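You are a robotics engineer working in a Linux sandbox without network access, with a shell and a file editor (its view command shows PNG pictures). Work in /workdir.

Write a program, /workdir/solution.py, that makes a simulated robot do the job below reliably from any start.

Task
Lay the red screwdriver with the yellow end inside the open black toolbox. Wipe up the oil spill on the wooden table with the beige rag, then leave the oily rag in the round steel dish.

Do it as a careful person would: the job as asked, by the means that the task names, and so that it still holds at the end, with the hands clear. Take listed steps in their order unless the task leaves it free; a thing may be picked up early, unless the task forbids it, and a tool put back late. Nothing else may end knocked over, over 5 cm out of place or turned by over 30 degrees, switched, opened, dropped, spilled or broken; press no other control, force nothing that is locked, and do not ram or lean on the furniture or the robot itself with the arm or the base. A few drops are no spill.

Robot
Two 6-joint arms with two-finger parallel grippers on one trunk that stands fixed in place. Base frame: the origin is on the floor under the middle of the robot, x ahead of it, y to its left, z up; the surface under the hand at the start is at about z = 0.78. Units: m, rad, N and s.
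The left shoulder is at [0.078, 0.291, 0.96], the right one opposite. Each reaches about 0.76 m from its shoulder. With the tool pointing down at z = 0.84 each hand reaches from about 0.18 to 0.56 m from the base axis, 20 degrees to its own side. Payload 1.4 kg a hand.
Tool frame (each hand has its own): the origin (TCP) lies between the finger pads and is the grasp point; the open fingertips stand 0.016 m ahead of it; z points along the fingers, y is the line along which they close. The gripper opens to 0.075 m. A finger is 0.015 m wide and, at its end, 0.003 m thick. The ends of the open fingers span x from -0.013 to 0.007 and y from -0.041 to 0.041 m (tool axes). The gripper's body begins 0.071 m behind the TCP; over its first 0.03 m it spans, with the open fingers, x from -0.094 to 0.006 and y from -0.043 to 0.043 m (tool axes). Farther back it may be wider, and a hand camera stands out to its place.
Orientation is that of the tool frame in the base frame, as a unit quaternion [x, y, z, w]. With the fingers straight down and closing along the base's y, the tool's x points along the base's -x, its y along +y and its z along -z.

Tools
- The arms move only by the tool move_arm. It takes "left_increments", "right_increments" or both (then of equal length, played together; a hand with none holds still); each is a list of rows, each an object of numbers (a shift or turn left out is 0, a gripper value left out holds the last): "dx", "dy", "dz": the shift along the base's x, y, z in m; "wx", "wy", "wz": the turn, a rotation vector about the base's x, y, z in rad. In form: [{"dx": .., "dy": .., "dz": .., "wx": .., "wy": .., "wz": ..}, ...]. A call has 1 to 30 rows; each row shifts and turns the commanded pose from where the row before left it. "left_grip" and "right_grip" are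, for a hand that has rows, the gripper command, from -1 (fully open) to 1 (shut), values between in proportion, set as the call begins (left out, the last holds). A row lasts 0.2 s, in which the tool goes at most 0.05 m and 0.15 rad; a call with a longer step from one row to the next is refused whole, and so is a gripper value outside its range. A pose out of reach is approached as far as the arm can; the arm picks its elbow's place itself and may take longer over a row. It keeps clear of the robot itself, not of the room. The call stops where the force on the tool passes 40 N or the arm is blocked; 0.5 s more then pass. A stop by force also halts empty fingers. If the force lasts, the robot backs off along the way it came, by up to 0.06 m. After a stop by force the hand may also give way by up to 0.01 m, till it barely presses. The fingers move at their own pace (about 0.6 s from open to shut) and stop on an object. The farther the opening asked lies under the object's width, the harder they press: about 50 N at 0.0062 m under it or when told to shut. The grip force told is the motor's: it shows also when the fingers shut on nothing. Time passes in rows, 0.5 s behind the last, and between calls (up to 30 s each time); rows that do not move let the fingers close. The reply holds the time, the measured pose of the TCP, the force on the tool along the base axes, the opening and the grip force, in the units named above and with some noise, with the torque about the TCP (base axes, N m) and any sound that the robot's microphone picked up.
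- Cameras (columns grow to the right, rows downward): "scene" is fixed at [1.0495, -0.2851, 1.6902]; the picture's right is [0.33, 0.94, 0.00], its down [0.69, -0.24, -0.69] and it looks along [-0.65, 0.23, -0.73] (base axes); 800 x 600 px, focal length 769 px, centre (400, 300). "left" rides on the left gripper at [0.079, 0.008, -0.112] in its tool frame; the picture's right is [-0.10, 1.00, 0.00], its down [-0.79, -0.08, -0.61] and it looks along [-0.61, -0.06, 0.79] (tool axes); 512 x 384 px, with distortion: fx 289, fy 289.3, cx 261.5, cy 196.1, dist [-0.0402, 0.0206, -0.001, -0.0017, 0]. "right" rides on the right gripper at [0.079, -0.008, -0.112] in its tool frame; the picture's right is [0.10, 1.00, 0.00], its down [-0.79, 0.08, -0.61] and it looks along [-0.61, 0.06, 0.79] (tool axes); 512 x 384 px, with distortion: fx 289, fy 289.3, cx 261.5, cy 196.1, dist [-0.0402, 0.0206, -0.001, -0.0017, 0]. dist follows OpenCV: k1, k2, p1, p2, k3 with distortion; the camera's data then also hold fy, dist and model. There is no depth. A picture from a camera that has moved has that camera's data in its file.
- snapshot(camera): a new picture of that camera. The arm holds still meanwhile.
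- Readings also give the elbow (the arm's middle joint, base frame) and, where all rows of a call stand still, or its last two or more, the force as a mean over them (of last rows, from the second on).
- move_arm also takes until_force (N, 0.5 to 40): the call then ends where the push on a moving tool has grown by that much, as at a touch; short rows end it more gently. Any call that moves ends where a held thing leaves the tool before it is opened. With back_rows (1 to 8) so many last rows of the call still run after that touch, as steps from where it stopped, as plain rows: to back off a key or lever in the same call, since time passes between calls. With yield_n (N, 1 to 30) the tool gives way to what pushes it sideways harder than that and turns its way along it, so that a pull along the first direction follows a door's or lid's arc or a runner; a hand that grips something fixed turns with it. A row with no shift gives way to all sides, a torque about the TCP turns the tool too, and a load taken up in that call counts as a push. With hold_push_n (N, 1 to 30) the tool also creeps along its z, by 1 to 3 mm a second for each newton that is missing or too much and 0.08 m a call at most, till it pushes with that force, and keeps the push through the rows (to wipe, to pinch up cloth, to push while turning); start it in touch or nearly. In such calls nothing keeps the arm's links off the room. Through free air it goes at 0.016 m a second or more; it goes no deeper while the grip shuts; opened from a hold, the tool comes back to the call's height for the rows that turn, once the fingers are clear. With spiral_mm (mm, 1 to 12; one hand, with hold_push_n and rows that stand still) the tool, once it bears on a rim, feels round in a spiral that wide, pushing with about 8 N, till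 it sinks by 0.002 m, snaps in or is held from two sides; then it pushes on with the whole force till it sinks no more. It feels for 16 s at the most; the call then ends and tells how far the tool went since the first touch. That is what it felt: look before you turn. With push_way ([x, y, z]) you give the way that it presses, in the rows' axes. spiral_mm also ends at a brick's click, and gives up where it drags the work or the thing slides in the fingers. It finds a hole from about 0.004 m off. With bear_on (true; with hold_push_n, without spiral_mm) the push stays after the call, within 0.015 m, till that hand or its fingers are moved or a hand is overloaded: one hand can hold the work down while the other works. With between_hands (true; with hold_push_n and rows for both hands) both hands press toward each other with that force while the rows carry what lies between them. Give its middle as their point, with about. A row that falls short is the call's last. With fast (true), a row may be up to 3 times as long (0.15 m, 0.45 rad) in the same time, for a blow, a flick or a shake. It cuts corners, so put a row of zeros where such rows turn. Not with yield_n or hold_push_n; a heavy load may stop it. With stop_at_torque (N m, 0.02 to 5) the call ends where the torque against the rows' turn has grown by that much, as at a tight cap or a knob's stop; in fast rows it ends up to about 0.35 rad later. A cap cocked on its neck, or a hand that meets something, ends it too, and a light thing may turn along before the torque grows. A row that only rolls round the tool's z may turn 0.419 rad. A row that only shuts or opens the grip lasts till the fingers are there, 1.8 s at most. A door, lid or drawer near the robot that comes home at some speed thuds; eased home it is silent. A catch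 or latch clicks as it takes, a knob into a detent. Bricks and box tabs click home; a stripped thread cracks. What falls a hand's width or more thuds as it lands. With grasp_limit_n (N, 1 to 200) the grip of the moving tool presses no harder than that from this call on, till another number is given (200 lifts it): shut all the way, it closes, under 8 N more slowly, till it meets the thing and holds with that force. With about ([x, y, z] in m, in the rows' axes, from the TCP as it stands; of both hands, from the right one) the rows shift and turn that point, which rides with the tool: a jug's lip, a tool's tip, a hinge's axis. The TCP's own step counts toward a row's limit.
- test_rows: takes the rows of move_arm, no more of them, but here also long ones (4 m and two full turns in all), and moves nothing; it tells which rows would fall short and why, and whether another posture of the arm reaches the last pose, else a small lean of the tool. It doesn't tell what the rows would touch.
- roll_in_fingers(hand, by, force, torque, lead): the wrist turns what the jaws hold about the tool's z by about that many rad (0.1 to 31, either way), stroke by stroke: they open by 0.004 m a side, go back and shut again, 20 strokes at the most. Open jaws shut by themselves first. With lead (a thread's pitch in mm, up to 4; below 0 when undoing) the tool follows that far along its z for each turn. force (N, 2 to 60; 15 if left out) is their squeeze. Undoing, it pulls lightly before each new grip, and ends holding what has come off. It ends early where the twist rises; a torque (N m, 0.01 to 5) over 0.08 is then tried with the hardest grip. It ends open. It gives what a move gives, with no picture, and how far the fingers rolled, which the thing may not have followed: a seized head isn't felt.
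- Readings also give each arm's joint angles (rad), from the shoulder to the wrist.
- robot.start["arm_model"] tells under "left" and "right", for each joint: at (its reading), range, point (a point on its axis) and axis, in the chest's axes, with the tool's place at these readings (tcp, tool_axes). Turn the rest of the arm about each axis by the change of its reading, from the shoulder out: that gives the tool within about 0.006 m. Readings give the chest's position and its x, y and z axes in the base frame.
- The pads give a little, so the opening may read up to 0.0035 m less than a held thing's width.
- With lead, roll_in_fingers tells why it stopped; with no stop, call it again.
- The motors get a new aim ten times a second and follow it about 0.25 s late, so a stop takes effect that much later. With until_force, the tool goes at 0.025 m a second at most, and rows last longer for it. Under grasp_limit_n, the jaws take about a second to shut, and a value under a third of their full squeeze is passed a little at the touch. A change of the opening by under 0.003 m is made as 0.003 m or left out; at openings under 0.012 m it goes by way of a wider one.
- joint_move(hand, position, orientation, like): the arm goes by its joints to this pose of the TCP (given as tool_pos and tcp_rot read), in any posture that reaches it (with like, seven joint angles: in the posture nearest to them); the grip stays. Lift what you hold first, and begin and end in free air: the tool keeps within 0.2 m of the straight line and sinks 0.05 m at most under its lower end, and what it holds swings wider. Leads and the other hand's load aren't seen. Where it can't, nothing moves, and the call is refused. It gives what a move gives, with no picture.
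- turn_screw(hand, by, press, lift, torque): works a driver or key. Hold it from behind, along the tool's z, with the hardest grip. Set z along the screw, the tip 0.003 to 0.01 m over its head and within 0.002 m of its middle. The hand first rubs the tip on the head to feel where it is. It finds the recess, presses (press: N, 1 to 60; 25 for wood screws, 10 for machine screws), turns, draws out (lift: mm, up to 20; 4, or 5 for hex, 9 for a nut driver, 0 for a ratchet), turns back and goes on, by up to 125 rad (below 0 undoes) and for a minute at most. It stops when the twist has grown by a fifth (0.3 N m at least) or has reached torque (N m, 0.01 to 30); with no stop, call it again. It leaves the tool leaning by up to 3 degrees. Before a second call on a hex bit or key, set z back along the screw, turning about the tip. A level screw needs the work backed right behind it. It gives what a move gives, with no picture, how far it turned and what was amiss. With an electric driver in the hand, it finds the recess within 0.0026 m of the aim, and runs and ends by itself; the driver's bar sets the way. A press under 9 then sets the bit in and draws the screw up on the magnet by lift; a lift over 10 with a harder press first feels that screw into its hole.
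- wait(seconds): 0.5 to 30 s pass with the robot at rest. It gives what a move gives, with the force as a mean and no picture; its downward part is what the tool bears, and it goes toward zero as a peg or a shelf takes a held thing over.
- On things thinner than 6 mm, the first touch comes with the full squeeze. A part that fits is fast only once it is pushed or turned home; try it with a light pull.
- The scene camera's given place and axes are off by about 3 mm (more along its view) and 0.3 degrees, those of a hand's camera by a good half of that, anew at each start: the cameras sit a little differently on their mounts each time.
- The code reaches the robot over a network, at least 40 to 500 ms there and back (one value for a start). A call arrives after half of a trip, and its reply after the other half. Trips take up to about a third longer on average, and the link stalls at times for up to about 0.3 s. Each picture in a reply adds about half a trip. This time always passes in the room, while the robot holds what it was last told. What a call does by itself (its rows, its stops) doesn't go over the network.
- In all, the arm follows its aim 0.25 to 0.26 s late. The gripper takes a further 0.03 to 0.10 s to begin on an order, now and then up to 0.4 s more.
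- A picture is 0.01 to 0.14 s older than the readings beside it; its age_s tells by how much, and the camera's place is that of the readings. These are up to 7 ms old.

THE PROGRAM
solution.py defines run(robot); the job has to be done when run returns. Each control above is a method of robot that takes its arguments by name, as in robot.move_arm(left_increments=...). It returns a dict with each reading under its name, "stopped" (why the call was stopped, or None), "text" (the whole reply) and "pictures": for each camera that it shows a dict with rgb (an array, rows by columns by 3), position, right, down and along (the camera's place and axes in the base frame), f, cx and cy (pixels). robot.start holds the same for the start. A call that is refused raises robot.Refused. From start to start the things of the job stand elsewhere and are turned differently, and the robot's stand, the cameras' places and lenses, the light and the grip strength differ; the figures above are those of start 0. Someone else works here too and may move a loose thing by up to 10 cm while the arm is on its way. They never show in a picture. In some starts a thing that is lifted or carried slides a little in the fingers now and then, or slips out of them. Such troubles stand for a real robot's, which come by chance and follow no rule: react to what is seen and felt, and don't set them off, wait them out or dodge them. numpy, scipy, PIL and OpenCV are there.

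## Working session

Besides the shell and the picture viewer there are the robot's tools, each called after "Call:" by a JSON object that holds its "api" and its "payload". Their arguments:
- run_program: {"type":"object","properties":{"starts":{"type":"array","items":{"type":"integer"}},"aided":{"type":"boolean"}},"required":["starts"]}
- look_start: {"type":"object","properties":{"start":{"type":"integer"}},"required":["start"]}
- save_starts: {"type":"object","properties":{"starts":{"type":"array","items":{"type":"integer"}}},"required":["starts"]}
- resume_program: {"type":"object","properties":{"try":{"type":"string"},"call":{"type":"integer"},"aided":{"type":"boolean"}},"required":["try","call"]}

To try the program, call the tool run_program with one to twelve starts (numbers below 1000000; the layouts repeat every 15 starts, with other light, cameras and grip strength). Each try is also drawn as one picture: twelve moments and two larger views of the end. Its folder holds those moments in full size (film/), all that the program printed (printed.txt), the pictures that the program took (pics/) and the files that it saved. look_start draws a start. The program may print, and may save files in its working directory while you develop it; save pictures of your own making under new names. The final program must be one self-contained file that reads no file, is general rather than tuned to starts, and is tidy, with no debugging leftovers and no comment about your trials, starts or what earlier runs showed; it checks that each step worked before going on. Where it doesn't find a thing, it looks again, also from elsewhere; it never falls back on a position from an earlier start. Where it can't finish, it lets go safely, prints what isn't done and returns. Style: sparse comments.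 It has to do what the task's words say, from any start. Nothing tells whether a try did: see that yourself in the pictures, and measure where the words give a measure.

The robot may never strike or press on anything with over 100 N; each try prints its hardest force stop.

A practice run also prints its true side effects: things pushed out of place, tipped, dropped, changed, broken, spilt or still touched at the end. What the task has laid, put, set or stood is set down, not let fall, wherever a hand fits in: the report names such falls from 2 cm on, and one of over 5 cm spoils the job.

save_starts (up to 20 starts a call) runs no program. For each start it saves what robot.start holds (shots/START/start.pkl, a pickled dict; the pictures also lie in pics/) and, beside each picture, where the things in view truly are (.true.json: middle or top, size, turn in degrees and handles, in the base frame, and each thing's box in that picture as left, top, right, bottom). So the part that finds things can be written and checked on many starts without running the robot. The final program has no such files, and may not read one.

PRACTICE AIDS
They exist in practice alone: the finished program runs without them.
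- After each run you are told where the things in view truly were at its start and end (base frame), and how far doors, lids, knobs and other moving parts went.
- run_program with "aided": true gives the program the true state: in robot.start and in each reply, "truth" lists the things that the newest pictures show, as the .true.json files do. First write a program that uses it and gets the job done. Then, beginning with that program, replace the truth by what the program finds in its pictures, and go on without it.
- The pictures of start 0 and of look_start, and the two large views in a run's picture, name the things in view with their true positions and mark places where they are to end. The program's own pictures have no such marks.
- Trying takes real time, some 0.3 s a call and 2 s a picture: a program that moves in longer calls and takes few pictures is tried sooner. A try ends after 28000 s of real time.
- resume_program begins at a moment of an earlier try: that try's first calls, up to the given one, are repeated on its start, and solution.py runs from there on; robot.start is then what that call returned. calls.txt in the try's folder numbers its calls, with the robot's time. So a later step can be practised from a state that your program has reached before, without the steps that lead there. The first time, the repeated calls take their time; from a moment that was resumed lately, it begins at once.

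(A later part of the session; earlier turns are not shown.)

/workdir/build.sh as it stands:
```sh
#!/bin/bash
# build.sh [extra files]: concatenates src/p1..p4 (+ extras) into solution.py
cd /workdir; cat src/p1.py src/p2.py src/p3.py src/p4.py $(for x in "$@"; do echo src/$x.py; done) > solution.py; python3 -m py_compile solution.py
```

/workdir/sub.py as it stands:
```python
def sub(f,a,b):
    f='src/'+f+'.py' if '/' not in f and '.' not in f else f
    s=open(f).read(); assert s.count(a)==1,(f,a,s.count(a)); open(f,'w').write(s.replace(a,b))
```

```bash
cd /workdir && cat src/p4.py
```

```text
# The job

LOOKOUTS = {
    "left": [(0.27, 0.33, -0.4), (0.36, 0.2, -0.2), (0.3, 0.1, -0.8), (0.44, 0.33, -0.3),
             (0.44, 0.1, 0.0), (0.3, 0.42, 0.2)],
    "right": [(0.27, -0.3, 0.4), (0.29, -0.38, 1.5), (0.29, -0.2, 1.5), (0.28, -0.05, 1.2),
              (0.28, -0.3, -1.4), (0.42, -0.03, 0.8)],
}


def strokes(radius):
    """Two crossing zigzags that cover a disc."""
    offsets = np.linspace(-radius, radius, int(2 * radius / 0.022) + 2)
    zigzag = np.array([(offset, end * (-1) ** i * np.sqrt((radius + 0.015) ** 2 - offset ** 2))
                       for i, offset in enumerate(offsets) for end in (-1, 1)])
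    return np.vstack([zigzag, zigzag[:, ::-1]])


def coil():
    """A sinking spiral that winds a hanging cloth up under the hand and ends in its middle."""
    height = np.linspace(0.27, 0, 150)
    radius = 0.055 * ramp(height, 0.015, 0.06)
    return np.column_stack([radius[:, None] * heading(2 * np.pi * height / 0.036), height])


def held_axis(pose, driver):
    """The way to the screwdriver's tip once the fingers have shut on it at the pose."""
    along = unit(np.cross(axes_of(pose)[..., 1], UP))
    return along * np.sign(along[..., :2] @ driver.axis)[..., None]


class Job(Rig):
    def __init__(self, robot):
        super().__init__(robot)
        self.surveyed, self.box_views = [], []
        self.spill = self.oil = None
        self.driver_laid = self.rag_laid = False
        self.poor_lays = 0
        self.rag_bulk = RAG_MIDDLE

    def over_box(self, along, yaw):
        return upright(from_box(self.box, (-0.06, along)), TRAVEL, self.box.yaw + yaw)

    def lookouts(self, hand):
        poses = [upright(place, TRAVEL, yaw) for *place, yaw in LOOKOUTS[hand.name]]
        if hand is self.right and self.box is not None:
            poses[2:2] = map(self.over_box, (0.1, -0.08, -0.1), (1.5, 1.5, -1.5))
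        return poses

    def park(self, hand):
        hand.travel(self.lookouts(hand)[0])
        return True

    def tour(self, hand):
        for lookout in self.lookouts(hand):
            hand.travel(lookout)
            yield from map(self.look, (hand.name, "scene"))

    def views_past_rag(self, place):
        """Views of a place while the left hand holds the rag up beside it."""
        out, base = bearing("left", place), shoulder("left")[:2]
        spots = place + np.array([[0, 0.18], [0, -0.18], [-0.04, 0.23]]) @ plane_turn(out).T
        spots = base + unit(spots - base) * np.minimum(norm(spots - base), 0.48)[:, None]
        for spot in sorted(spots, key=lambda spot: spot[1] > 0.45):
            if to_box(self.box, at_height(spot, DISH_TOP)) > 0.1 and spot[0] > STAND_FRONT + 0.05:
                self.left.travel(upright(spot, CARRY, out))
                yield self.look("left")

    def inspect(self, hand, place, distance):
        try:
            pose = hand.viewpoint(place, distance)
        except Trouble:
            pose = hand.viewpoint(place, 0.85 * distance)
        hand.travel(pose, FULL_OPEN)
        return self.look(hand.name)

    def locate(self, hand, name, finder, distance, sure=lambda found: True):
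        """Follow up each sighting of a thing till the hand's camera has it close and central."""
        tried = []
        views = chain(map(self.look, ("scene", hand.name)), self.surveyed, self.tour(hand))
        for found in map(finder, views):
            while found and all(norm(found.centre - place) > 0.03 for place in tried):
                tried.append(found.centre)
                try:
                    found = finder(self.inspect(hand, found.centre, distance))
                except Trouble:
                    break
                if found and sure(found) and norm(found.centre - tried[-1]) < 0.045:
                    return found
        raise Trouble(f"the {name} was not found")

    def survey(self):
        if not self.surveyed:
            self.surveyed = [self.view(camera, self.state) for camera in self.wood_colours]
            self.box, self.dish = find_box(self.surveyed), find_dish(self.surveyed[0])
        for hand in (self.left, self.right):
            hand.unfold()
            self.park(hand)
        self.surveyed += map(self.look, self.wood_colours)
        for *place, yaw in LOOKOUTS["right"][1:]:
            self.right.travel(upright(place, TRAVEL, yaw))
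            self.surveyed += map(self.look, ("right", "scene"))
            self.box = find_box(self.surveyed)
            if self.box is not None:
                self.box_views = [view for view in self.surveyed if view.name == "scene"][-2:]
                self.right.travel(self.over_box(-0.08, np.pi / 2))
                return self.check_box()
        return False

    def check_box(self):
        """From above the toolbox: take its exact place, and tell whether it stands as thought."""
        views = [self.look("right"), self.look("scene")]
        box = find_box(views, self.box)
        if box is not None and norm(box.centre - self.box.centre) > 0.03:
            self.box, self.box_views = box, views
            return False
        self.box = refit_near_rim(views[0], self.box, self.right.aim)
        self.box_views += views
        return True

    def boxed(self, driver):
        return bool(driver) and (np.abs(in_box(self.box, driver.centre)) < BOX_FOOT).all()

    def plan_grasp(self, driver):
        """Pose and opening; where room is short the fingers come askew and turn the handle."""
        hand = self.right
        centres = driver.centre + np.outer([0, 0.012, 0.024], driver.axis)
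        alongs = [way * plane_turn(skew) @ driver.axis
                  for way in (1, -1) for skew in np.linspace(-0.66, 0.66, 7)]
        poses, cost = astride(centres, alongs, np.linspace(-0.6, 0.6, 13))
        skews = np.abs(axes_of(poses)[:, :2, 1] @ driver.axis)
        cost += 12 * skews ** 2 + 2 * skews + 40 * norm(poses[:, :2] - driver.centre)
        tips = at_height(poses[:, :3] + DRIVER_SPAN[-1] * held_axis(poses, driver), DISH_TOP)
        swung_in = np.maximum(STAND_FRONT - tips[:, 0], -to_box(self.box, tips))
        cost += 12 * ramp(swung_in, -0.01, 0.04)
        level = BOX_FLOOR if self.boxed(driver) else TABLE
        grasp = hand.choose(grounded(poses, DRIVER_WIDTH, level), cost, 0.058)
        return grasp, 0.056 + 0.03 * abs(axes_of(grasp)[:2, 1] @ driver.axis)

    def see_driver(self):
        driver = find_driver(self.look("right"))
        if not driver or driver.axis is None:
            raise Trouble("the screwdriver is no longer under the hand")
        return driver

    def take_driver(self, driver):
        hand = self.right
        for _ in range(4):
            grasp, opening = self.plan_grasp(driver)
            hand.travel(hand.above(grasp), opening)
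            planned, driver = driver, self.see_driver()
            if norm(driver.centre - planned.centre) < 0.012 and driver.axis @ planned.axis > 0.99:
                break
        else:
            raise Trouble("the hand could not be lined up with the screwdriver")
        grasp = shifted(grasp, at_height(driver.centre - planned.centre, 0))
        hand.touch_down(hand.above(grasp, -0.012), 0.034)
        sink = 0.01 * abs(axes_of(grasp)[2, 1])
        hand.follow(hand.above(hand.aim, max(hand.pose[2] - hand.aim[2] - sink, 0)))
        view = self.look("right")
        between = lattice(grasp[:2] - 0.02, grasp[:2] + 0.02, 0.002)
        if (view.sample(view.red, between, DRIVER_AXIS) > 0.4).mean() < 0.1:
            raise Trouble("the screwdriver is not between the fingers")
        hand.take(grasp, 0.012, 0.036)
        self.driver_laid = False
        span = DRIVER_SPAN + (driver.centre - grasp[:2]) @ driver.axis
        hand.load = np.outer(span, held_axis(grasp, driver) @ axes_of(grasp)) + [0, 0, 0.005]
        hand.slide_clear((-0.045, -0.03, HOVER), (0.06, 0.03, HOVER))
        if hand.pose[2] < hand.aim[2] - 0.03:
            hand.touch_down(grasp, HOVER)
            hand.release()
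            raise Trouble("the screwdriver is caught on something")

    def berth(self):
        """Where the held screwdriver can lie lengthwise in the box, on as few tools as may be."""
        hand, box = self.right, self.box
        spots = from_box(box, lattice((-0.09, -0.15), (0.0, 0.15), 0.01)[:, ::3].reshape(-1, 2))
        lengthwise = heading(box.yaw + np.pi / 2)
        body = hand.load[-1] - hand.load[0]
        poses, cost = astride(spots, [lengthwise, -lengthwise], [np.arctan(body[2] / body[0])])
        poses = grounded(poses, hand.width, BOX_FLOOR)
        lying = to_base(poses, hand.load)
        cost += 20 * box_clutter(self.box_views, box, lying).mean(1)
        cost += 15 * np.abs(in_box(box, lying.mean(1))[:, 1])
        return hand.choose(poses, cost, 0.04, hand.load)

    def lay_driver(self):
        hand = self.right
        for _ in range(3):
            hand.travel(hand.above(self.berth(), 0.185))
            if self.check_box():
                break
        pose = self.berth()
        hand.travel(hand.above(pose))
        hand.touch_down(pose, 0.03)
        hand.release()
        self.driver_laid = True
        hand.follow(hand.above(pose), 0.02)

    def stow_driver(self):
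        if not self.right.holding:
            driver = self.locate(self.right, "screwdriver", find_driver, 0.3,
                                 lambda found: found.axis is not None)
            if self.boxed(driver) and (self.driver_laid or len(self.right.shunned) > 2):
                return True
            self.take_driver(driver)
        self.lay_driver()
        return self.boxed(find_driver(self.look("right")))

    def find_spill(self):
        def largest(view):
            return next(iter(find_oil(view, self.box)), None)

        overviews = [view for view in self.surveyed if view.name == "scene"]
        whole = [patch for patch in map(largest, overviews) if patch and patch.whole]
        if whole:
            return max(whole, key=lambda patch: patch.area)
        return self.locate(self.left, "oil", largest, 0.27)

    def oil_left(self, view):
        """The points of the spill that still show, and a mask of those that are out of sight."""
        spill = self.spill
        patches = [patch.points for patch in find_oil(view, self.box, spill.centre, 6e-5)
                   if norm(spill.points - patch.centre).min() < 0.035]
        hidden = view.sample(bare_table(view, self.box), spill.points[None], TABLE)[0] < 0.5
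        return np.vstack([np.zeros((0, 2)), *patches]), hidden

    def track_dish(self, view):
        """Whether the dish shows; its place is refined, or taken anew if it has been moved."""
        dish = find_dish(view, self.dish.centre)
        if dish:
            shift = dish.centre - self.dish.centre
            self.dish = dish if norm(shift) > 0.035 else Dish(dish.centre - 0.6 * shift)
        return bool(dish)

    def refind_dish(self):
        views = chain(self.views_past_rag(self.dish.centre), self.tour(self.left))
        if not any(map(self.track_dish, views)):
            raise Trouble("the dish was not found")

    def watch_dish(self):
        """Have the hand look again if the scene camera sees the dish elsewhere."""
        hand, place = self.left, self.dish.centre
        dish = find_dish(self.look("scene"), place)
        if dish and norm(dish.centre - place) > 0.03:
            back = hand.aim
            self.refind_dish()
            if norm(self.dish.centre - place) > 0.02:
                raise Trouble("the dish has been moved")
            hand.hop(back)

    def plan_pinch(self, rag):
        """Pose and opening to pinch the rag near its middle and well away from the dish's rim."""
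        targets = rag.points[(np.round(rag.points / 0.002) % 5 == 0).all(1)]
        cover = (norm(targets[:, None] - rag.points) < 0.03).sum(1)
        beyond = norm(targets - self.dish.centre) - DISH_RADIUS
        merit = (10 * cover / cover.max() + 40 * ramp(abs(beyond + 0.005), 0, 0.06)
                 - 100 * norm(targets - rag.centre))
        in_dish = beyond[merit.argmax()] < 0
        opening, level = (0.055, DISH_FLOOR) if in_dish else (FULL_OPEN, TABLE)
        best = [i for i in np.argsort(-merit) if (beyond[i] < 0) == in_dish][:80]
        poses, cost = aimed("left", at_height(targets[best], level), TIP * UP,
                            np.linspace(-1.5, 1.5, 7))
        cost += 20 * abs(axes_of(poses)[:, 2, 1]) - np.repeat(merit[best], len(poses) // len(best))
        jaws = at_height(lattice((-0.012, -0.024), (0.012, 0.024), 0.012), 0).reshape(-1, 3)
        return self.left.choose(grounded(poses, opening, level), cost, opening, jaws), opening

    def take_rag(self):
        hand = self.left
        rag = self.locate(hand, "rag", lambda view: find_rag(view, self.box), 0.36)
        pinch, opening = self.plan_pinch(rag)
        hand.travel(hand.above(pinch), opening)
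        view = self.look("left")
        seen = view.sees(rag.points[None], RAG_LEVEL)
        if view.sample(rag_mask(view), rag.points[None], RAG_LEVEL)[seen].sum() < 0.7 * seen.sum():
            raise Trouble("the rag is no longer there")
        hand.touch_down(pinch, 0.04)
        hand.take(pinch, 0.0015, 0.03)
        self.rag_laid = False
        aside = rag.centre - pinch[:2]
        reach = 0.04 * ramp(norm(aside), 0.012, 0.05)
        self.rag_bulk = RAG_MIDDLE + reach * at_height(unit(aside + 1e-9), -0.3) @ axes_of(pinch)
        self.lift_rag()

    def lift_rag(self):
        hand, base = self.left, shoulder("left")[:2]
        away = hand.aim[:2] - base
        hand.travel(upright(base + unit(away) * min(norm(away), 0.52), CARRY, hand.aim[5]))

    def wipe(self):
        hand = self.left
        centre, radius = cv2.minEnclosingCircle(self.oil.astype(np.float32))
        track = spaced(at_height(centre + strokes(radius + 0.006), 0), 0.01)[:, :2]
        away = track - self.dish.centre
        track += unit(away) * np.maximum(DISH_RADIUS + 0.03 - norm(away), 0)[:, None]
        sweep = at_height(track - centre, 0)
        poses, cost = aimed("left", [at_height(centre, TABLE)], TIP * UP,
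                            np.linspace(-1.5, 1.5, 11))
        pose = hand.choose(grounded(poses, hand.width, TABLE), cost, hand.width,
                           sweep=sweep[ConvexHull(track).vertices])
        hand.travel(hand.above(pose, 0.18))
        self.watch_dish()
        hand.follow([hand.above(pose), pose], 0.025)
        hand.follow([*shifted(pose, sweep), pose], 0.022)
        self.lift_rag()
        unseen = True
        for view in self.views_past_rag(self.spill.centre):
            self.oil, hidden = self.oil_left(view)
            unseen = unseen & hidden
            if len(self.oil) or unseen.mean() < 0.2:
                break

    def lay_rag(self):
        hand, spiral = self.left, coil()
        self.refind_dish()
        target = at_height(self.dish.centre, DISH_TOP)
        target[0] += 0.007 * ramp(target[0] - DISH_RADIUS - STAND_FRONT, 0.04, 0.015)
        poses, cost = aimed("left", [target], self.rag_bulk + RAG_FLARE, np.linspace(-1.8, 1.8, 13))
        pose = hand.choose(poses, cost, hand.width, sweep=spiral[:-70:-3])
        # The pinched fold stands out behind the fingers till the dish has caught it.
        spiral += np.outer(ramp(spiral[:, 2], 0.05, 0), axes_of(pose) @ RAG_FLARE)
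        hand.hop(shifted(pose, spiral[0]))
        self.watch_dish()
        hand.follow(leaned("left", shifted(pose, spiral)), 0.03)
        hand.release()
        self.rag_laid = True
        hand.follow(hand.above(hand.aim, 0.09), 0.025)

    def clean_up(self):
        hand = self.left
        if self.spill is None:
            self.dish = self.locate(hand, "dish", find_dish, 0.27)
            self.spill = self.find_spill()
            self.oil = self.spill.points
        if not hand.holding:
            self.take_rag()
        for _ in range(3):
            if len(self.oil):
                self.wipe()
        self.lay_rag()
        self.oil = self.oil_left(self.inspect(hand, self.spill.centre, 0.27))[0]
        view = self.inspect(hand, self.dish.centre, 0.38)
        self.rag_laid = overhang(view, self.box, self.dish) < 0.115 + 0.02 * self.poor_lays
        if not self.rag_laid:
            self.poor_lays += 1
            self.track_dish(view)
        return self.rag_laid and not len(self.oil)

    def persist(self, hand, step, tries):
        for _ in range(tries):
            hand.chosen = None
            try:
                if step():
                    return True
            except (Trouble, self.robot.Refused) as trouble:
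                print(f"Trying again: {trouble}.")
                if hand.chosen is not None:
                    hand.shunned.append(hand.chosen)
        return False

    def withdraw(self, hand):
        """Put back what the hand still holds and take the hand away."""
        if hand.holding:
            if hand.pose[2] > TABLE + HOVER:
                hand.travel(hand.above(hand.taken_at))
                hand.touch_down(hand.taken_at, HOVER)
            hand.release()
        return self.park(hand)

    def work(self, hand, step, tries):
        done = self.persist(hand, step, tries)
        self.persist(hand, lambda: self.withdraw(hand), 3)
        return done


def run(robot):
    job = Job(robot)
    if not job.persist(job.right, job.survey, 3):
        print("Not done: the toolbox was not found, so nothing was touched.")
        return
    if not job.work(job.right, job.stow_driver, 8):
        print("Not done: the screwdriver is not in the toolbox.")
    job.work(job.left, job.clean_up, 6)
    if job.oil is None or len(job.oil):
        print("Not done: the oil is not all wiped up.")
    if not job.rag_laid:
        print("Not done: the rag is not in the dish.")
```

```bash
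cd /workdir && python - <<'E'
from sub import sub
sub('p1','RAG_MIDDLE = np.array([-0.006, 0.0, -0.002])','RAG_MIDDLE = np.array([0.001, 0.0, -0.002])')
sub('p1','RAG_FLARE = np.array([-0.014, 0.0, 0.0])','RAG_FLARE = np.array([-0.007, 0.0, 0.0])')
E
./build.sh && awk 'length>100' solution.py | wc -l && cp solution.py final_v3.py && diff final_v2.py final_v3.py
python -c "print([(s,s%15) for s in (480,496,512,528,544,487,507,523,539,560,576,594)])"; cat rv.py; ls runs/029_start372
```

```text
0
32,33c32,33
< RAG_MIDDLE = np.array([-0.006, 0.0, -0.002])
< RAG_FLARE = np.array([-0.014, 0.0, 0.0])
---
> RAG_MIDDLE = np.array([0.001, 0.0, -0.002])
> RAG_FLARE = np.array([-0.007, 0.0, 0.0])
[(480, 0), (496, 1), (512, 2), (528, 3), (544, 4), (487, 7), (507, 12), (523, 13), (539, 14), (560, 5), (576, 6), (594, 9)]
import sys,time,json,glob,os
exec(''.join(open(f'src/p{i}.py').read() for i in (1,2,3,4)))
from lib0 import load,gam,grid
from t1 import true_of,mm
np.set_printoptions(precision=3,suppress=True,linewidth=200)
def run_views(d,want=None):
    C={};out={};K={}
    for m in json.load(open(f'runs/{d}/meta.json')):
        n=m['tag'].split('_')[1];hands={h:(np.array(a[0]),a[1],np.array(a[2]).reshape(-1,3)) for h,a in m['hands'].items()}
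        K[n]=K.get(n,-1)+1;f=sorted(glob.glob(f'runs/{d}/pics/*_{n}.png'))[K[n]][:-4]
        if want and m['tag'] not in want and len(C.get(n,[]))>=3: continue
        v=View(n,load(f),hands,C.setdefault(n,[]));v.m=m;v.hands=hands;v.tag=m['tag']
        v.box=m['box'] and Box(np.array(m['box'][0]),m['box'][1]);v.dish=m['dish'] and Dish(np.array(m['dish']));v.spill=m['spill'] and np.array(m['spill'])
        out[m['tag']]=v
    return out
def cm(a,lo,hi): return cv2.applyColorMap((ramp(a,lo,hi)*255).astype('uint8'),cv2.COLORMAP_JET)[:,:,::-1]
def small(a,w=512,t=None):
    a=cv2.resize(np.ascontiguousarray(a),(w,w*3//4),interpolation=cv2.INTER_AREA)
    if t: cv2.putText(a,t,(3,14),0,.5,(255,255,0),1)
    return a
calls.txt
film.png
printed.txt
solution.py
```

Call:
{"api": "run_program", "payload": {"starts": [480,496,512,528,544,487,507,523,539,560,576,594]}}

```text
start 480: the program ran to its end; ended at 127 s after 68 calls; force stops 0; side effects: none; picture: runs/030_start480/film.png
truly, at the start (base frame, m): insulated flat screwdriver middle [0.287, -0.15, 0.792], turned 51.0 degrees; toolbox top [0.53, -0.44, 0.784], turned -180.0 degrees; rag middle [0.621, 0.143, 0.793], its own corners [[0.597, 0.082, 0.781], [0.498, 0.185, 0.794], [0.596, 0.165, 0.805], [0.755, 0.074, 0.781]], 27% lying open; parts dish top [0.274, 0.105, 0.794], turned 151.0 degrees; steel parts dish middle [0.274, 0.105, 0.801], turned 151.0 degrees; front-end toolbox latch middle [0.38, -0.235, 0.873], turned to 165.0 degrees (shut 0.0, open 165.0); small adjustable wrench middle [0.452, -0.25, 0.79], turned 90.0 degrees; large ratchet middle [0.49, -0.234, 0.798], turned -90.0 degrees; short extension bar middle [0.53, -0.215, 0.792], turned -90.0 degrees; teal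 flat screwdriver middle [0.555, -0.264, 0.792], turned -97.0 degrees; brown cross-head screwdriver middle [0.59, -0.265, 0.796], turned -90.0 degrees; small ratchet middle [0.624, -0.243, 0.795], turned -90.0 degrees; toolbox middle [0.526, -0.44, 0.855], turned -180.0 degrees
truly, at the end (base frame, m): insulated flat screwdriver middle [0.458, -0.454, 0.796], turned 87.0 degrees; toolbox top [0.53, -0.44, 0.784], turned -180.0 degrees; rag middle [0.275, 0.104, 0.815], its own corners [[0.253, 0.047, 0.797], [0.236, 0.177, 0.816], [0.258, 0.123, 0.795], [0.305, 0.047, 0.81]], 12% lying open; parts dish top [0.274, 0.105, 0.794], turned 151.0 degrees; front-end toolbox latch middle [0.38, -0.235, 0.873], turned to 165.0 degrees (shut 0.0, open 165.0); small adjustable wrench middle [0.452, -0.25, 0.79], turned 90.0 degrees; steel parts dish middle [0.274, 0.105, 0.801], turned 151.0 degrees; large ratchet middle [0.49, -0.234, 0.798], turned -90.0 degrees; toolbox middle [0.526, -0.44, 0.855], turned -180.0 degrees; teal flat screwdriver middle [0.555, -0.264, 0.792], turned -97.0 degrees; large adjustable wrench middle [0.518, -0.48, 0.794], turned -94.0 degrees; chair-end toolbox latch middle [0.38, -0.645, 0.873], turned to 165.0 degrees (shut 0.0, open 165.0); brown cross-head screwdriver middle [0.59, -0.265, 0.796], turned -90.0 degrees; small ratchet middle [0.624, -0.243, 0.795], turned -90.0 degrees; large adjustable wrench worm middle [0.501, -0.596, 0.796], turned to 1858.1 degrees (shut 0.0, open 2555.0); large adjustable wrench jaw middle [0.479, -0.624, 0.796], slid to 0.032 (shut 0.0, open 0.044)
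truly, parts that move: front-end toolbox latch turns from 0 (shut) to 165 (open) degrees: 165 at the start, 165 to 165 on the way, 165 at the end; chair-end toolbox latch turns from 0 (shut) to 165 (open) degrees: 165 at the start, 165 to 165 on the way, 165 at the end; large adjustable wrench worm turns from 0 (shut) to 2555 (open) degrees: 1858.1 at the start, 1858.1 to 1858.1 on the way, 1858.1 at the end; large adjustable wrench jaw slides from 0 (shut) to 44 (open) mm: 32 at the start, 32 to 32 on the way, 32 at the end; medium adjustable wrench worm turns from 0 (shut) to 2555 (open) degrees: 1509.7 at the start, 1509.7 to 1509.7 on the way, 1509.7 at the end; medium adjustable wrench jaw slides from 0 (shut) to 35 (open) mm: 20.8 at the start, 20.8 to 20.8 on the way, 20.8 at the end; toolbox lid turns from 0 (shut) to 112 (open) degrees: 112 at the start, 112 to 112 on the way, 112 at the end; small adjustable wrench jaw slides from 0 (shut) to 23 (open) mm: 10.7 at the start, 10.7 to 10.7 on the way, 10.7 at the end

start 496: the program ran to its end; ended at 134 s after 72 calls; force stops 0; side effects: none; picture: runs/030_start496/film.png
truly, at the start (base frame, m): insulated flat screwdriver middle [0.272, -0.192, 0.792], turned -146.0 degrees; toolbox top [0.53, -0.29, 0.784], turned -180.0 degrees; rag middle [0.621, 0.293, 0.793], its own corners [[0.597, 0.232, 0.781], [0.498, 0.335, 0.794], [0.596, 0.315, 0.805], [0.755, 0.224, 0.781]], 27% lying open; parts dish top [0.368, 0.306, 0.794], turned 89.0 degrees; front-end toolbox latch middle [0.38, -0.085, 0.873], turned to 165.0 degrees (shut 0.0, open 165.0); steel parts dish middle [0.368, 0.306, 0.801], turned 89.0 degrees; small adjustable wrench middle [0.452, -0.1, 0.79], turned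 90.0 degrees; small adjustable wrench worm middle [0.457, -0.037, 0.79], turned to 1161.3 degrees (shut 0.0, open 2555.0); small adjustable wrench jaw middle [0.461, -0.02, 0.791], slid to 0.0107 (shut 0.0, open 0.023); large ratchet middle [0.49, -0.084, 0.798], turned -90.0 degrees; large ratchet lever middle [0.503, -0.169, 0.803], turned to 25.0 degrees (shut -25.0, open 25.0); short extension bar middle [0.53, -0.065, 0.792], turned -90.0 degrees; teal flat screwdriver middle [0.555, -0.114, 0.792], turned -97.0 degrees; toolbox middle [0.526, -0.29, 0.855], turned -180.0 degrees; brown cross-head screwdriver middle [0.59, -0.115, 0.796], turned -90.0 degrees; small ratchet middle [0.624, -0.093, 0.795], turned -90.0 degrees
truly, at the end (base frame, m): insulated flat screwdriver middle [0.462, -0.337, 0.796], turned -93.0 degrees; toolbox top [0.53, -0.29, 0.784], turned -180.0 degrees; rag middle [0.368, 0.306, 0.816], its own corners [[0.353, 0.279, 0.799], [0.305, 0.313, 0.804], [0.332, 0.312, 0.795], [0.373, 0.275, 0.795]], 11% lying open; parts dish top [0.368, 0.306, 0.794], turned 89.0 degrees; steel parts dish middle [0.368, 0.306, 0.801], turned 89.0 degrees; chair-end toolbox latch middle [0.38, -0.495, 0.873], turned to 165.0 degrees (shut 0.0, open 165.0); front-end toolbox latch middle [0.38, -0.085, 0.873], turned to 165.0 degrees (shut 0.0, open 165.0); toolbox middle [0.526, -0.29, 0.855], turned -180.0 degrees; large adjustable wrench middle [0.518, -0.33, 0.794], turned -94.0 degrees; large ratchet lever middle [0.503, -0.169, 0.803], turned to 25.0 degrees (shut -25.0, open 25.0); large adjustable wrench jaw middle [0.479, -0.474, 0.796], slid to 0.032 (shut 0.0, open 0.044); small adjustable wrench middle [0.452, -0.1, 0.79], turned 90.0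 degrees; large ratchet middle [0.49, -0.084, 0.798], turned -90.0 degrees; small adjustable wrench worm middle [0.457, -0.037, 0.79], turned to 1161.3 degrees (shut 0.0, open 2555.0); medium adjustable wrench middle [0.601, -0.345, 0.792], turned -93.0 degrees; small adjustable wrench jaw middle [0.461, -0.02, 0.791], slid to 0.0107 (shut 0.0, open 0.023)
truly, parts that move: front-end toolbox latch turns from 0 (shut) to 165 (open) degrees: 165 at the start, 165 to 165 on the way, 165 at the end; small adjustable wrench worm turns from 0 (shut) to 2555 (open) degrees: 1161.3 at the start, 1161.3 to 1161.3 on the way, 1161.3 at the end; small adjustable wrench jaw slides from 0 (shut) to 23 (open) mm: 10.7 at the start, 10.7 to 10.7 on the way, 10.7 at the end; large ratchet lever turns from -25 (shut) to 25 (open) degrees: 25 at the start, 25 to 25 on the way, 25 at the end; large adjustable wrench jaw slides from 0 (shut) to 44 (open) mm: 32 at the start, 32 to 32 on the way, 32 at the end; medium adjustable wrench jaw slides from 0 (shut) to 35 (open) mm: 20.8 at the start, 20.8 to 20.8 on the way, 20.8 at the end; chair-end toolbox latch turns from 0 (shut) to 165 (open) degrees: 165 at the start, 165 to 165 on the way, 165 at the end; medium adjustable wrench worm turns from 0 (shut) to 2555 (open) degrees: 1509.7 at the start, 1509.7 to 1509.7 on the way, 1509.7 at the end

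start 512: the program ran to its end; ended at 125 s after 68 calls; force stops 0; side effects: none; picture: runs/030_start512/film.png
truly, at the start (base frame, m): insulated flat screwdriver middle [0.27, -0.011, 0.792], turned -4.0 degrees; toolbox top [0.53, -0.34, 0.784], turned -180.0 degrees; rag middle [0.621, 0.244, 0.793], its own corners [[0.597, 0.182, 0.781], [0.498, 0.285, 0.794], [0.596, 0.265, 0.805], [0.755, 0.175, 0.781]], 27% lying open; parts dish top [0.326, 0.124, 0.794], turned 22.0 degrees; front-end toolbox latch middle [0.38, -0.135, 0.873], turned to 165.0 degrees (shut 0.0, open 165.0); steel parts dish middle [0.326, 0.124, 0.801], turned 22.0 degrees; small adjustable wrench worm middle [0.457, -0.087, 0.79], turned to 1161.3 degrees (shut 0.0, open 2555.0); small adjustable wrench jaw middle [0.461, -0.069, 0.791], slid to 0.0107 (shut 0.0, open 0.023); small adjustable wrench middle [0.452, -0.149, 0.79], turned 90.0 degrees; large ratchet middle [0.49, -0.134, 0.798], turned -90.0 degrees; short extension bar middle [0.53, -0.115, 0.792], turned -90.0 degrees; large ratchet lever middle [0.503, -0.219, 0.803], turned to 25.0 degrees (shut -25.0, open 25.0); teal flat screwdriver middle [0.555, -0.164, 0.792], turned -97.0 degrees; brown cross-head screwdriver middle [0.59, -0.165, 0.796], turned -90.0 degrees; toolbox middle [0.526, -0.34, 0.855], turned -180.0 degrees; small ratchet middle [0.624, -0.143, 0.795], turned -90.0 degrees
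truly, at the end (base frame, m): insulated flat screwdriver middle [0.47, -0.386, 0.796], turned 86.0 degrees; toolbox top [0.53, -0.34, 0.784], turned -180.0 degrees; rag middle [0.321, 0.126, 0.815], its own corners [[0.314, 0.097, 0.796], [0.32, 0.181, 0.795], [0.321, 0.15, 0.83], [0.276, 0.078, 0.831]], 12% lying open; chair-end toolbox latch middle [0.38, -0.545, 0.873], turned to 165.0 degrees (shut 0.0, open 165.0); steel parts dish middle [0.326, 0.124, 0.801], turned 22.0 degrees; toolbox middle [0.526, -0.34, 0.855], turned -180.0 degrees; large ratchet lever middle [0.503, -0.219, 0.803], turned to 25.0 degrees (shut -25.0, open 25.0); small adjustable wrench middle [0.452, -0.149, 0.79], turned 90.0 degrees; large adjustable wrench middle [0.519, -0.379, 0.794], turned -94.0 degrees; large ratchet middle [0.49, -0.134, 0.798], turned -90.0 degrees; small adjustable wrench worm middle [0.457, -0.087, 0.79], turned to 1161.3 degrees (shut 0.0, open 2555.0); large adjustable wrench worm middle [0.501, -0.496, 0.796], turned to 1858.1 degrees (shut 0.0, open 2555.0); small adjustable wrench jaw middle [0.461, -0.069, 0.791], slid to 0.0107 (shut 0.0, open 0.023); large adjustable wrench jaw middle [0.48, -0.524, 0.796], slid to 0.032 (shut 0.0, open 0.044); short extension bar middle [0.53, -0.115, 0.792], turned -90.0 degrees; medium adjustable wrench middle [0.601, -0.394, 0.792], turned -93.0 degrees
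truly, parts that move: front-end toolbox latch turns from 0 (shut) to 165 (open) degrees: 165 at the start, 165 to 165 on the way, 165 at the end; small adjustable wrench worm turns from 0 (shut) to 2555 (open) degrees: 1161.3 at the start, 1161.3 to 1161.3 on the way, 1161.3 at the end; small adjustable wrench jaw slides from 0 (shut) to 23 (open) mm: 10.7 at the start, 10.7 to 10.7 on the way, 10.7 at the end; large ratchet lever turns from -25 (shut) to 25 (open) degrees: 25 at the start, 25 to 25 on the way, 25 at the end; large adjustable wrench worm turns from 0 (shut) to 2555 (open) degrees: 1858.1 at the start, 1858.1 to 1858.1 on the way, 1858.1 at the end; large adjustable wrench jaw slides from 0 (shut) to 44 (open) mm: 32 at the start, 32 to 32 on the way, 32 at the end; medium adjustable wrench jaw slides from 0 (shut) to 35 (open) mm: 20.8 at the start, 20.8 to 20.8 on the way, 20.8 at the end; medium adjustable wrench worm turns from 0 (shut) to 2555 (open) degrees: 1509.7 at the start, 1509.7 to 1509.7 on the way, 1509.7 at the end

start 528: the program ran to its end; ended at 133 s after 67 calls; force stops 0; side effects: none; picture: runs/030_start528/film.png
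truly, at the start (base frame, m): insulated flat screwdriver middle [0.304, -0.152, 0.792], turned -102.0 degrees; toolbox top [0.53, -0.29, 0.784], turned -180.0 degrees; rag middle [0.621, 0.293, 0.793], its own corners [[0.597, 0.232, 0.781], [0.498, 0.335, 0.794], [0.596, 0.315, 0.805], [0.755, 0.224, 0.781]], 27% lying open; parts dish top [0.282, 0.18, 0.794], turned 66.0 degrees; front-end toolbox latch middle [0.38, -0.085, 0.873], turned to 165.0 degrees (shut 0.0, open 165.0); steel parts dish middle [0.282, 0.18, 0.801], turned 66.0 degrees; small adjustable wrench middle [0.452, -0.1, 0.79], turned 90.0 degrees; large ratchet middle [0.49, -0.084, 0.798], turned -90.0 degrees; short extension bar middle [0.53, -0.065, 0.792], turned -90.0 degrees; teal flat screwdriver middle [0.555, -0.114, 0.792], turned -97.0 degrees; toolbox middle [0.526, -0.29, 0.855], turned -180.0 degrees; brown cross-head screwdriver middle [0.59, -0.115, 0.796], turned -90.0 degrees; small ratchet middle [0.624, -0.093, 0.795], turned -90.0 degrees; large adjustable wrench middle [0.518, -0.33, 0.794], turned -94.0 degrees
truly, at the end (base frame, m): insulated flat screwdriver middle [0.471, -0.304, 0.796], turned -90.0 degrees; toolbox top [0.53, -0.29, 0.784], turned 180.0 degrees; rag middle [0.282, 0.176, 0.814], its own corners [[0.254, 0.144, 0.795], [0.253, 0.235, 0.796], [0.286, 0.195, 0.823], [0.224, 0.144, 0.831]], 12% lying open; parts dish top [0.282, 0.18, 0.794], turned 66.0 degrees; steel parts dish middle [0.282, 0.18, 0.801], turned 66.0 degrees; chair-end toolbox latch middle [0.38, -0.495, 0.873], turned to 165.0 degrees (shut 0.0, open 165.0); front-end toolbox latch middle [0.38, -0.085, 0.873], turned to 165.0 degrees (shut 0.0, open 165.0); toolbox middle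 [0.526, -0.29, 0.855], turned 180.0 degrees; large adjustable wrench middle [0.518, -0.33, 0.794], turned -94.0 degrees; large adjustable wrench jaw middle [0.479, -0.474, 0.796], slid to 0.032 (shut 0.0, open 0.044); large adjustable wrench worm middle [0.501, -0.446, 0.796], turned to 1858.1 degrees (shut 0.0, open 2555.0); small adjustable wrench middle [0.452, -0.1, 0.79], turned 90.0 degrees; large ratchet middle [0.49, -0.084, 0.798], turned -90.0 degrees; medium adjustable wrench middle [0.601, -0.345, 0.792], turned -93.0 degrees; medium adjustable wrench jaw middle [0.576, -0.462, 0.794], slid to 0.0208 (shut 0.0, open 0.035); medium adjustable wrench worm middle [0.588, -0.438, 0.793], turned to 1509.7 degrees (shut 0.0, open 2555.0)
truly, parts that move: front-end toolbox latch turns from 0 (shut) to 165 (open) degrees: 165 at the start, 165 to 165 on the way, 165 at the end; large adjustable wrench jaw slides from 0 (shut) to 44 (open) mm: 32 at the start, 32 to 32 on the way, 32 at the end; large adjustable wrench worm turns from 0 (shut) to 2555 (open) degrees: 1858.1 at the start, 1858.1 to 1858.1 on the way, 1858.1 at the end; medium adjustable wrench jaw slides from 0 (shut) to 35 (open) mm: 20.8 at the start, 20.8 to 20.8 on the way, 20.8 at the end; medium adjustable wrench worm turns from 0 (shut) to 2555 (open) degrees: 1509.7 at the start, 1509.7 to 1509.7 on the way, 1509.7 at the end; chair-end toolbox latch turns from 0 (shut) to 165 (open) degrees: 165 at the start, 165 to 165 on the way, 165 at the end; toolbox lid turns from 0 (shut) to 112 (open) degrees: 112 at the start, 112 to 112 on the way, 112 at the end; large ratchet lever turns from -25 (shut) to 25 (open) degrees: 25 at the start, 25 to 25 on the way, 25 at the end

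start 544: the program ran to its end; ended at 136 s after 68 calls; force stops 0; side effects: none; picture: runs/030_start544/film.png
truly, at the start (base frame, m): insulated flat screwdriver middle [0.334, -0.306, 0.792], turned 102.0 degrees; rag middle [0.621, 0.243, 0.793], its own corners [[0.597, 0.182, 0.781], [0.498, 0.285, 0.794], [0.596, 0.265, 0.805], [0.755, 0.174, 0.781]], 27% lying open; parts dish top [0.341, 0.198, 0.794], turned -14.0 degrees; front-end toolbox latch middle [0.38, -0.135, 0.873], turned to 165.0 degrees (shut 0.0, open 165.0); steel parts dish middle [0.341, 0.198, 0.801], turned -14.0 degrees; short extension bar middle [0.53, -0.115, 0.792], turned -90.0 degrees; toolbox middle [0.526, -0.34, 0.855], turned -180.0 degrees; teal flat screwdriver middle [0.555, -0.164, 0.792], turned -97.0 degrees; brown cross-head screwdriver middle [0.59, -0.165, 0.796], turned -90.0 degrees; large adjustable wrench middle [0.518, -0.38, 0.794], turned -94.0 degrees; small ratchet middle [0.624, -0.143, 0.795], turned -90.0 degrees; chair-end toolbox latch middle [0.38, -0.545, 0.873], turned to 165.0 degrees (shut 0.0, open 165.0)
truly, at the end (base frame, m): insulated flat screwdriver middle [0.55, -0.31, 0.8], turned 104.0 degrees; toolbox top [0.53, -0.34, 0.784], turned -180.0 degrees; rag middle [0.345, 0.192, 0.814], its own corners [[0.317, 0.158, 0.795], [0.31, 0.242, 0.795], [0.343, 0.204, 0.813], [0.307, 0.14, 0.815]], 11% lying open; parts dish top [0.341, 0.198, 0.794], turned -14.0 degrees; front-end toolbox latch middle [0.38, -0.135, 0.873], turned to 165.0 degrees (shut 0.0, open 165.0); steel parts dish middle [0.341, 0.198, 0.801], turned -14.0 degrees; toolbox middle [0.526, -0.34, 0.855], turned -180.0 degrees; small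 adjustable wrench middle [0.452, -0.15, 0.79], turned 90.0 degrees; large adjustable wrench middle [0.518, -0.38, 0.794], turned -94.0 degrees; large ratchet middle [0.49, -0.134, 0.798], turned -90.0 degrees; large adjustable wrench worm middle [0.501, -0.496, 0.796], turned to 1858.1 degrees (shut 0.0, open 2555.0); large adjustable wrench jaw middle [0.479, -0.524, 0.796], slid to 0.032 (shut 0.0, open 0.044); short extension bar middle [0.53, -0.115, 0.792], turned -90.0 degrees; medium adjustable wrench middle [0.602, -0.394, 0.792], turned -95.0 degrees; teal flat screwdriver middle [0.555, -0.164, 0.792], turned -97.0 degrees; medium adjustable wrench worm middle [0.588, -0.487, 0.793], turned to 1509.7 degrees (shut 0.0, open 2555.0)
truly, parts that move: front-end toolbox latch turns from 0 (shut) to 165 (open) degrees: 165 at the start, 165 to 165 on the way, 165 at the end; chair-end toolbox latch turns from 0 (shut) to 165 (open) degrees: 165 at the start, 165 to 165 on the way, 165 at the end; medium adjustable wrench worm turns from 0 (shut) to 2555 (open) degrees: 1509.7 at the start, 1509.7 to 1509.7 on the way, 1509.7 at the end; medium adjustable wrench jaw slides from 0 (shut) to 35 (open) mm: 20.8 at the start, 20.8 to 20.8 on the way, 20.8 at the end; large adjustable wrench worm turns from 0 (shut) to 2555 (open) degrees: 1858.1 at the start, 1858.1 to 1858.1 on the way, 1858.1 at the end; large adjustable wrench jaw slides from 0 (shut) to 44 (open) mm: 32 at the start, 32 to 32 on the way, 32 at the end; toolbox lid turns from 0 (shut) to 112 (open) degrees: 112 at the start, 112 to 112 on the way, 112 at the end; large ratchet lever turns from -25 (shut) to 25 (open) degrees: 25 at the start, 25 to 25 on the way, 25 at the end

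start 487: the program ran to its end; ended at 132 s after 74 calls; force stops 0; side effects: none; picture: runs/030_start487/film.png
truly, at the start (base frame, m): insulated flat screwdriver middle [0.22, -0.158, 0.792], turned 146.0 degrees; rag middle [0.571, 0.293, 0.793], its own corners [[0.547, 0.232, 0.781], [0.448, 0.335, 0.794], [0.546, 0.315, 0.805], [0.705, 0.224, 0.781]], 27% lying open; parts dish top [0.234, 0.189, 0.794], turned 118.0 degrees; steel parts dish middle [0.234, 0.189, 0.801], turned 118.0 degrees; chair-end toolbox latch middle [0.33, -0.495, 0.873], turned to 165.0 degrees (shut 0.0, open 165.0); large adjustable wrench middle [0.468, -0.33, 0.794], turned -94.0 degrees; toolbox middle [0.476, -0.29, 0.855], turned -180.0 degrees; front-end toolbox latch middle [0.33, -0.085, 0.873], turned to 165.0 degrees (shut 0.0, open 165.0); large adjustable wrench jaw middle [0.429, -0.474, 0.796], slid to 0.032 (shut 0.0, open 0.044); small adjustable wrench middle [0.402, -0.1, 0.79], turned 90.0 degrees; large ratchet middle [0.44, -0.084, 0.798], turned -90.0 degrees; small adjustable wrench worm middle [0.407, -0.037, 0.79], turned to 1161.3 degrees (shut 0.0, open 2555.0); small adjustable wrench jaw middle [0.411, -0.02, 0.791], slid to 0.0107 (shut 0.0, open 0.023)
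truly, at the end (base frame, m): insulated flat screwdriver middle [0.49, -0.277, 0.796], turned 90.0 degrees; rag middle [0.243, 0.201, 0.816], its own corners [[0.266, 0.185, 0.795], [0.307, 0.215, 0.831], [0.252, 0.212, 0.847], [0.227, 0.162, 0.801]], 11% lying open; parts dish top [0.234, 0.189, 0.794], turned 118.0 degrees; chair-end toolbox latch middle [0.33, -0.495, 0.873], turned to 165.0 degrees (shut 0.0, open 165.0); steel parts dish middle [0.234, 0.189, 0.801], turned 118.0 degrees; front-end toolbox latch middle [0.33, -0.085, 0.873], turned to 165.0 degrees (shut 0.0, open 165.0); toolbox middle [0.476, -0.29, 0.855], turned -180.0 degrees; large adjustable wrench middle [0.468, -0.33, 0.794], turned -94.0 degrees; large adjustable wrench worm middle [0.451, -0.446, 0.796], turned to 1858.1 degrees (shut 0.0, open 2555.0); large adjustable wrench jaw middle [0.429, -0.474, 0.796], slid to 0.032 (shut 0.0, open 0.044); small adjustable wrench middle [0.402, -0.1, 0.79], turned 90.0 degrees; large ratchet middle [0.44, -0.084, 0.798], turned -90.0 degrees; medium adjustable wrench middle [0.551, -0.345, 0.792], turned -93.0 degrees; medium adjustable wrench worm middle [0.538, -0.438, 0.793], turned to 1509.7 degrees (shut 0.0, open 2555.0); medium adjustable wrench jaw middle [0.526, -0.462, 0.794], slid to 0.0208 (shut 0.0, open 0.035); small adjustable wrench worm middle [0.407, -0.037, 0.79], turned to 1161.3 degrees (shut 0.0, open 2555.0)
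truly, parts that move: chair-end toolbox latch turns from 0 (shut) to 165 (open) degrees: 165 at the start, 165 to 165 on the way, 165 at the end; front-end toolbox latch turns from 0 (shut) to 165 (open) degrees: 165 at the start, 165 to 165 on the way, 165 at the end; large adjustable wrench jaw slides from 0 (shut) to 44 (open) mm: 32 at the start, 32 to 32 on the way, 32 at the end; small adjustable wrench worm turns from 0 (shut) to 2555 (open) degrees: 1161.3 at the start, 1161.3 to 1161.3 on the way, 1161.3 at the end; small adjustable wrench jaw slides from 0 (shut) to 23 (open) mm: 10.7 at the start, 10.7 to 10.7 on the way, 10.7 at the end; medium adjustable wrench jaw slides from 0 (shut) to 35 (open) mm: 20.8 at the start, 20.8 to 20.8 on the way, 20.8 at the end; large adjustable wrench worm turns from 0 (shut) to 2555 (open) degrees: 1858.1 at the start, 1858.1 to 1858.1 on the way, 1858.1 at the end; medium adjustable wrench worm turns from 0 (shut) to 2555 (open) degrees: 1509.7 at the start, 1509.7 to 1509.7 on the way, 1509.7 at the end

start 507: the program ran to its end; ended at 125 s after 73 calls; force stops 0; side effects: none; picture: runs/030_start507/film.png
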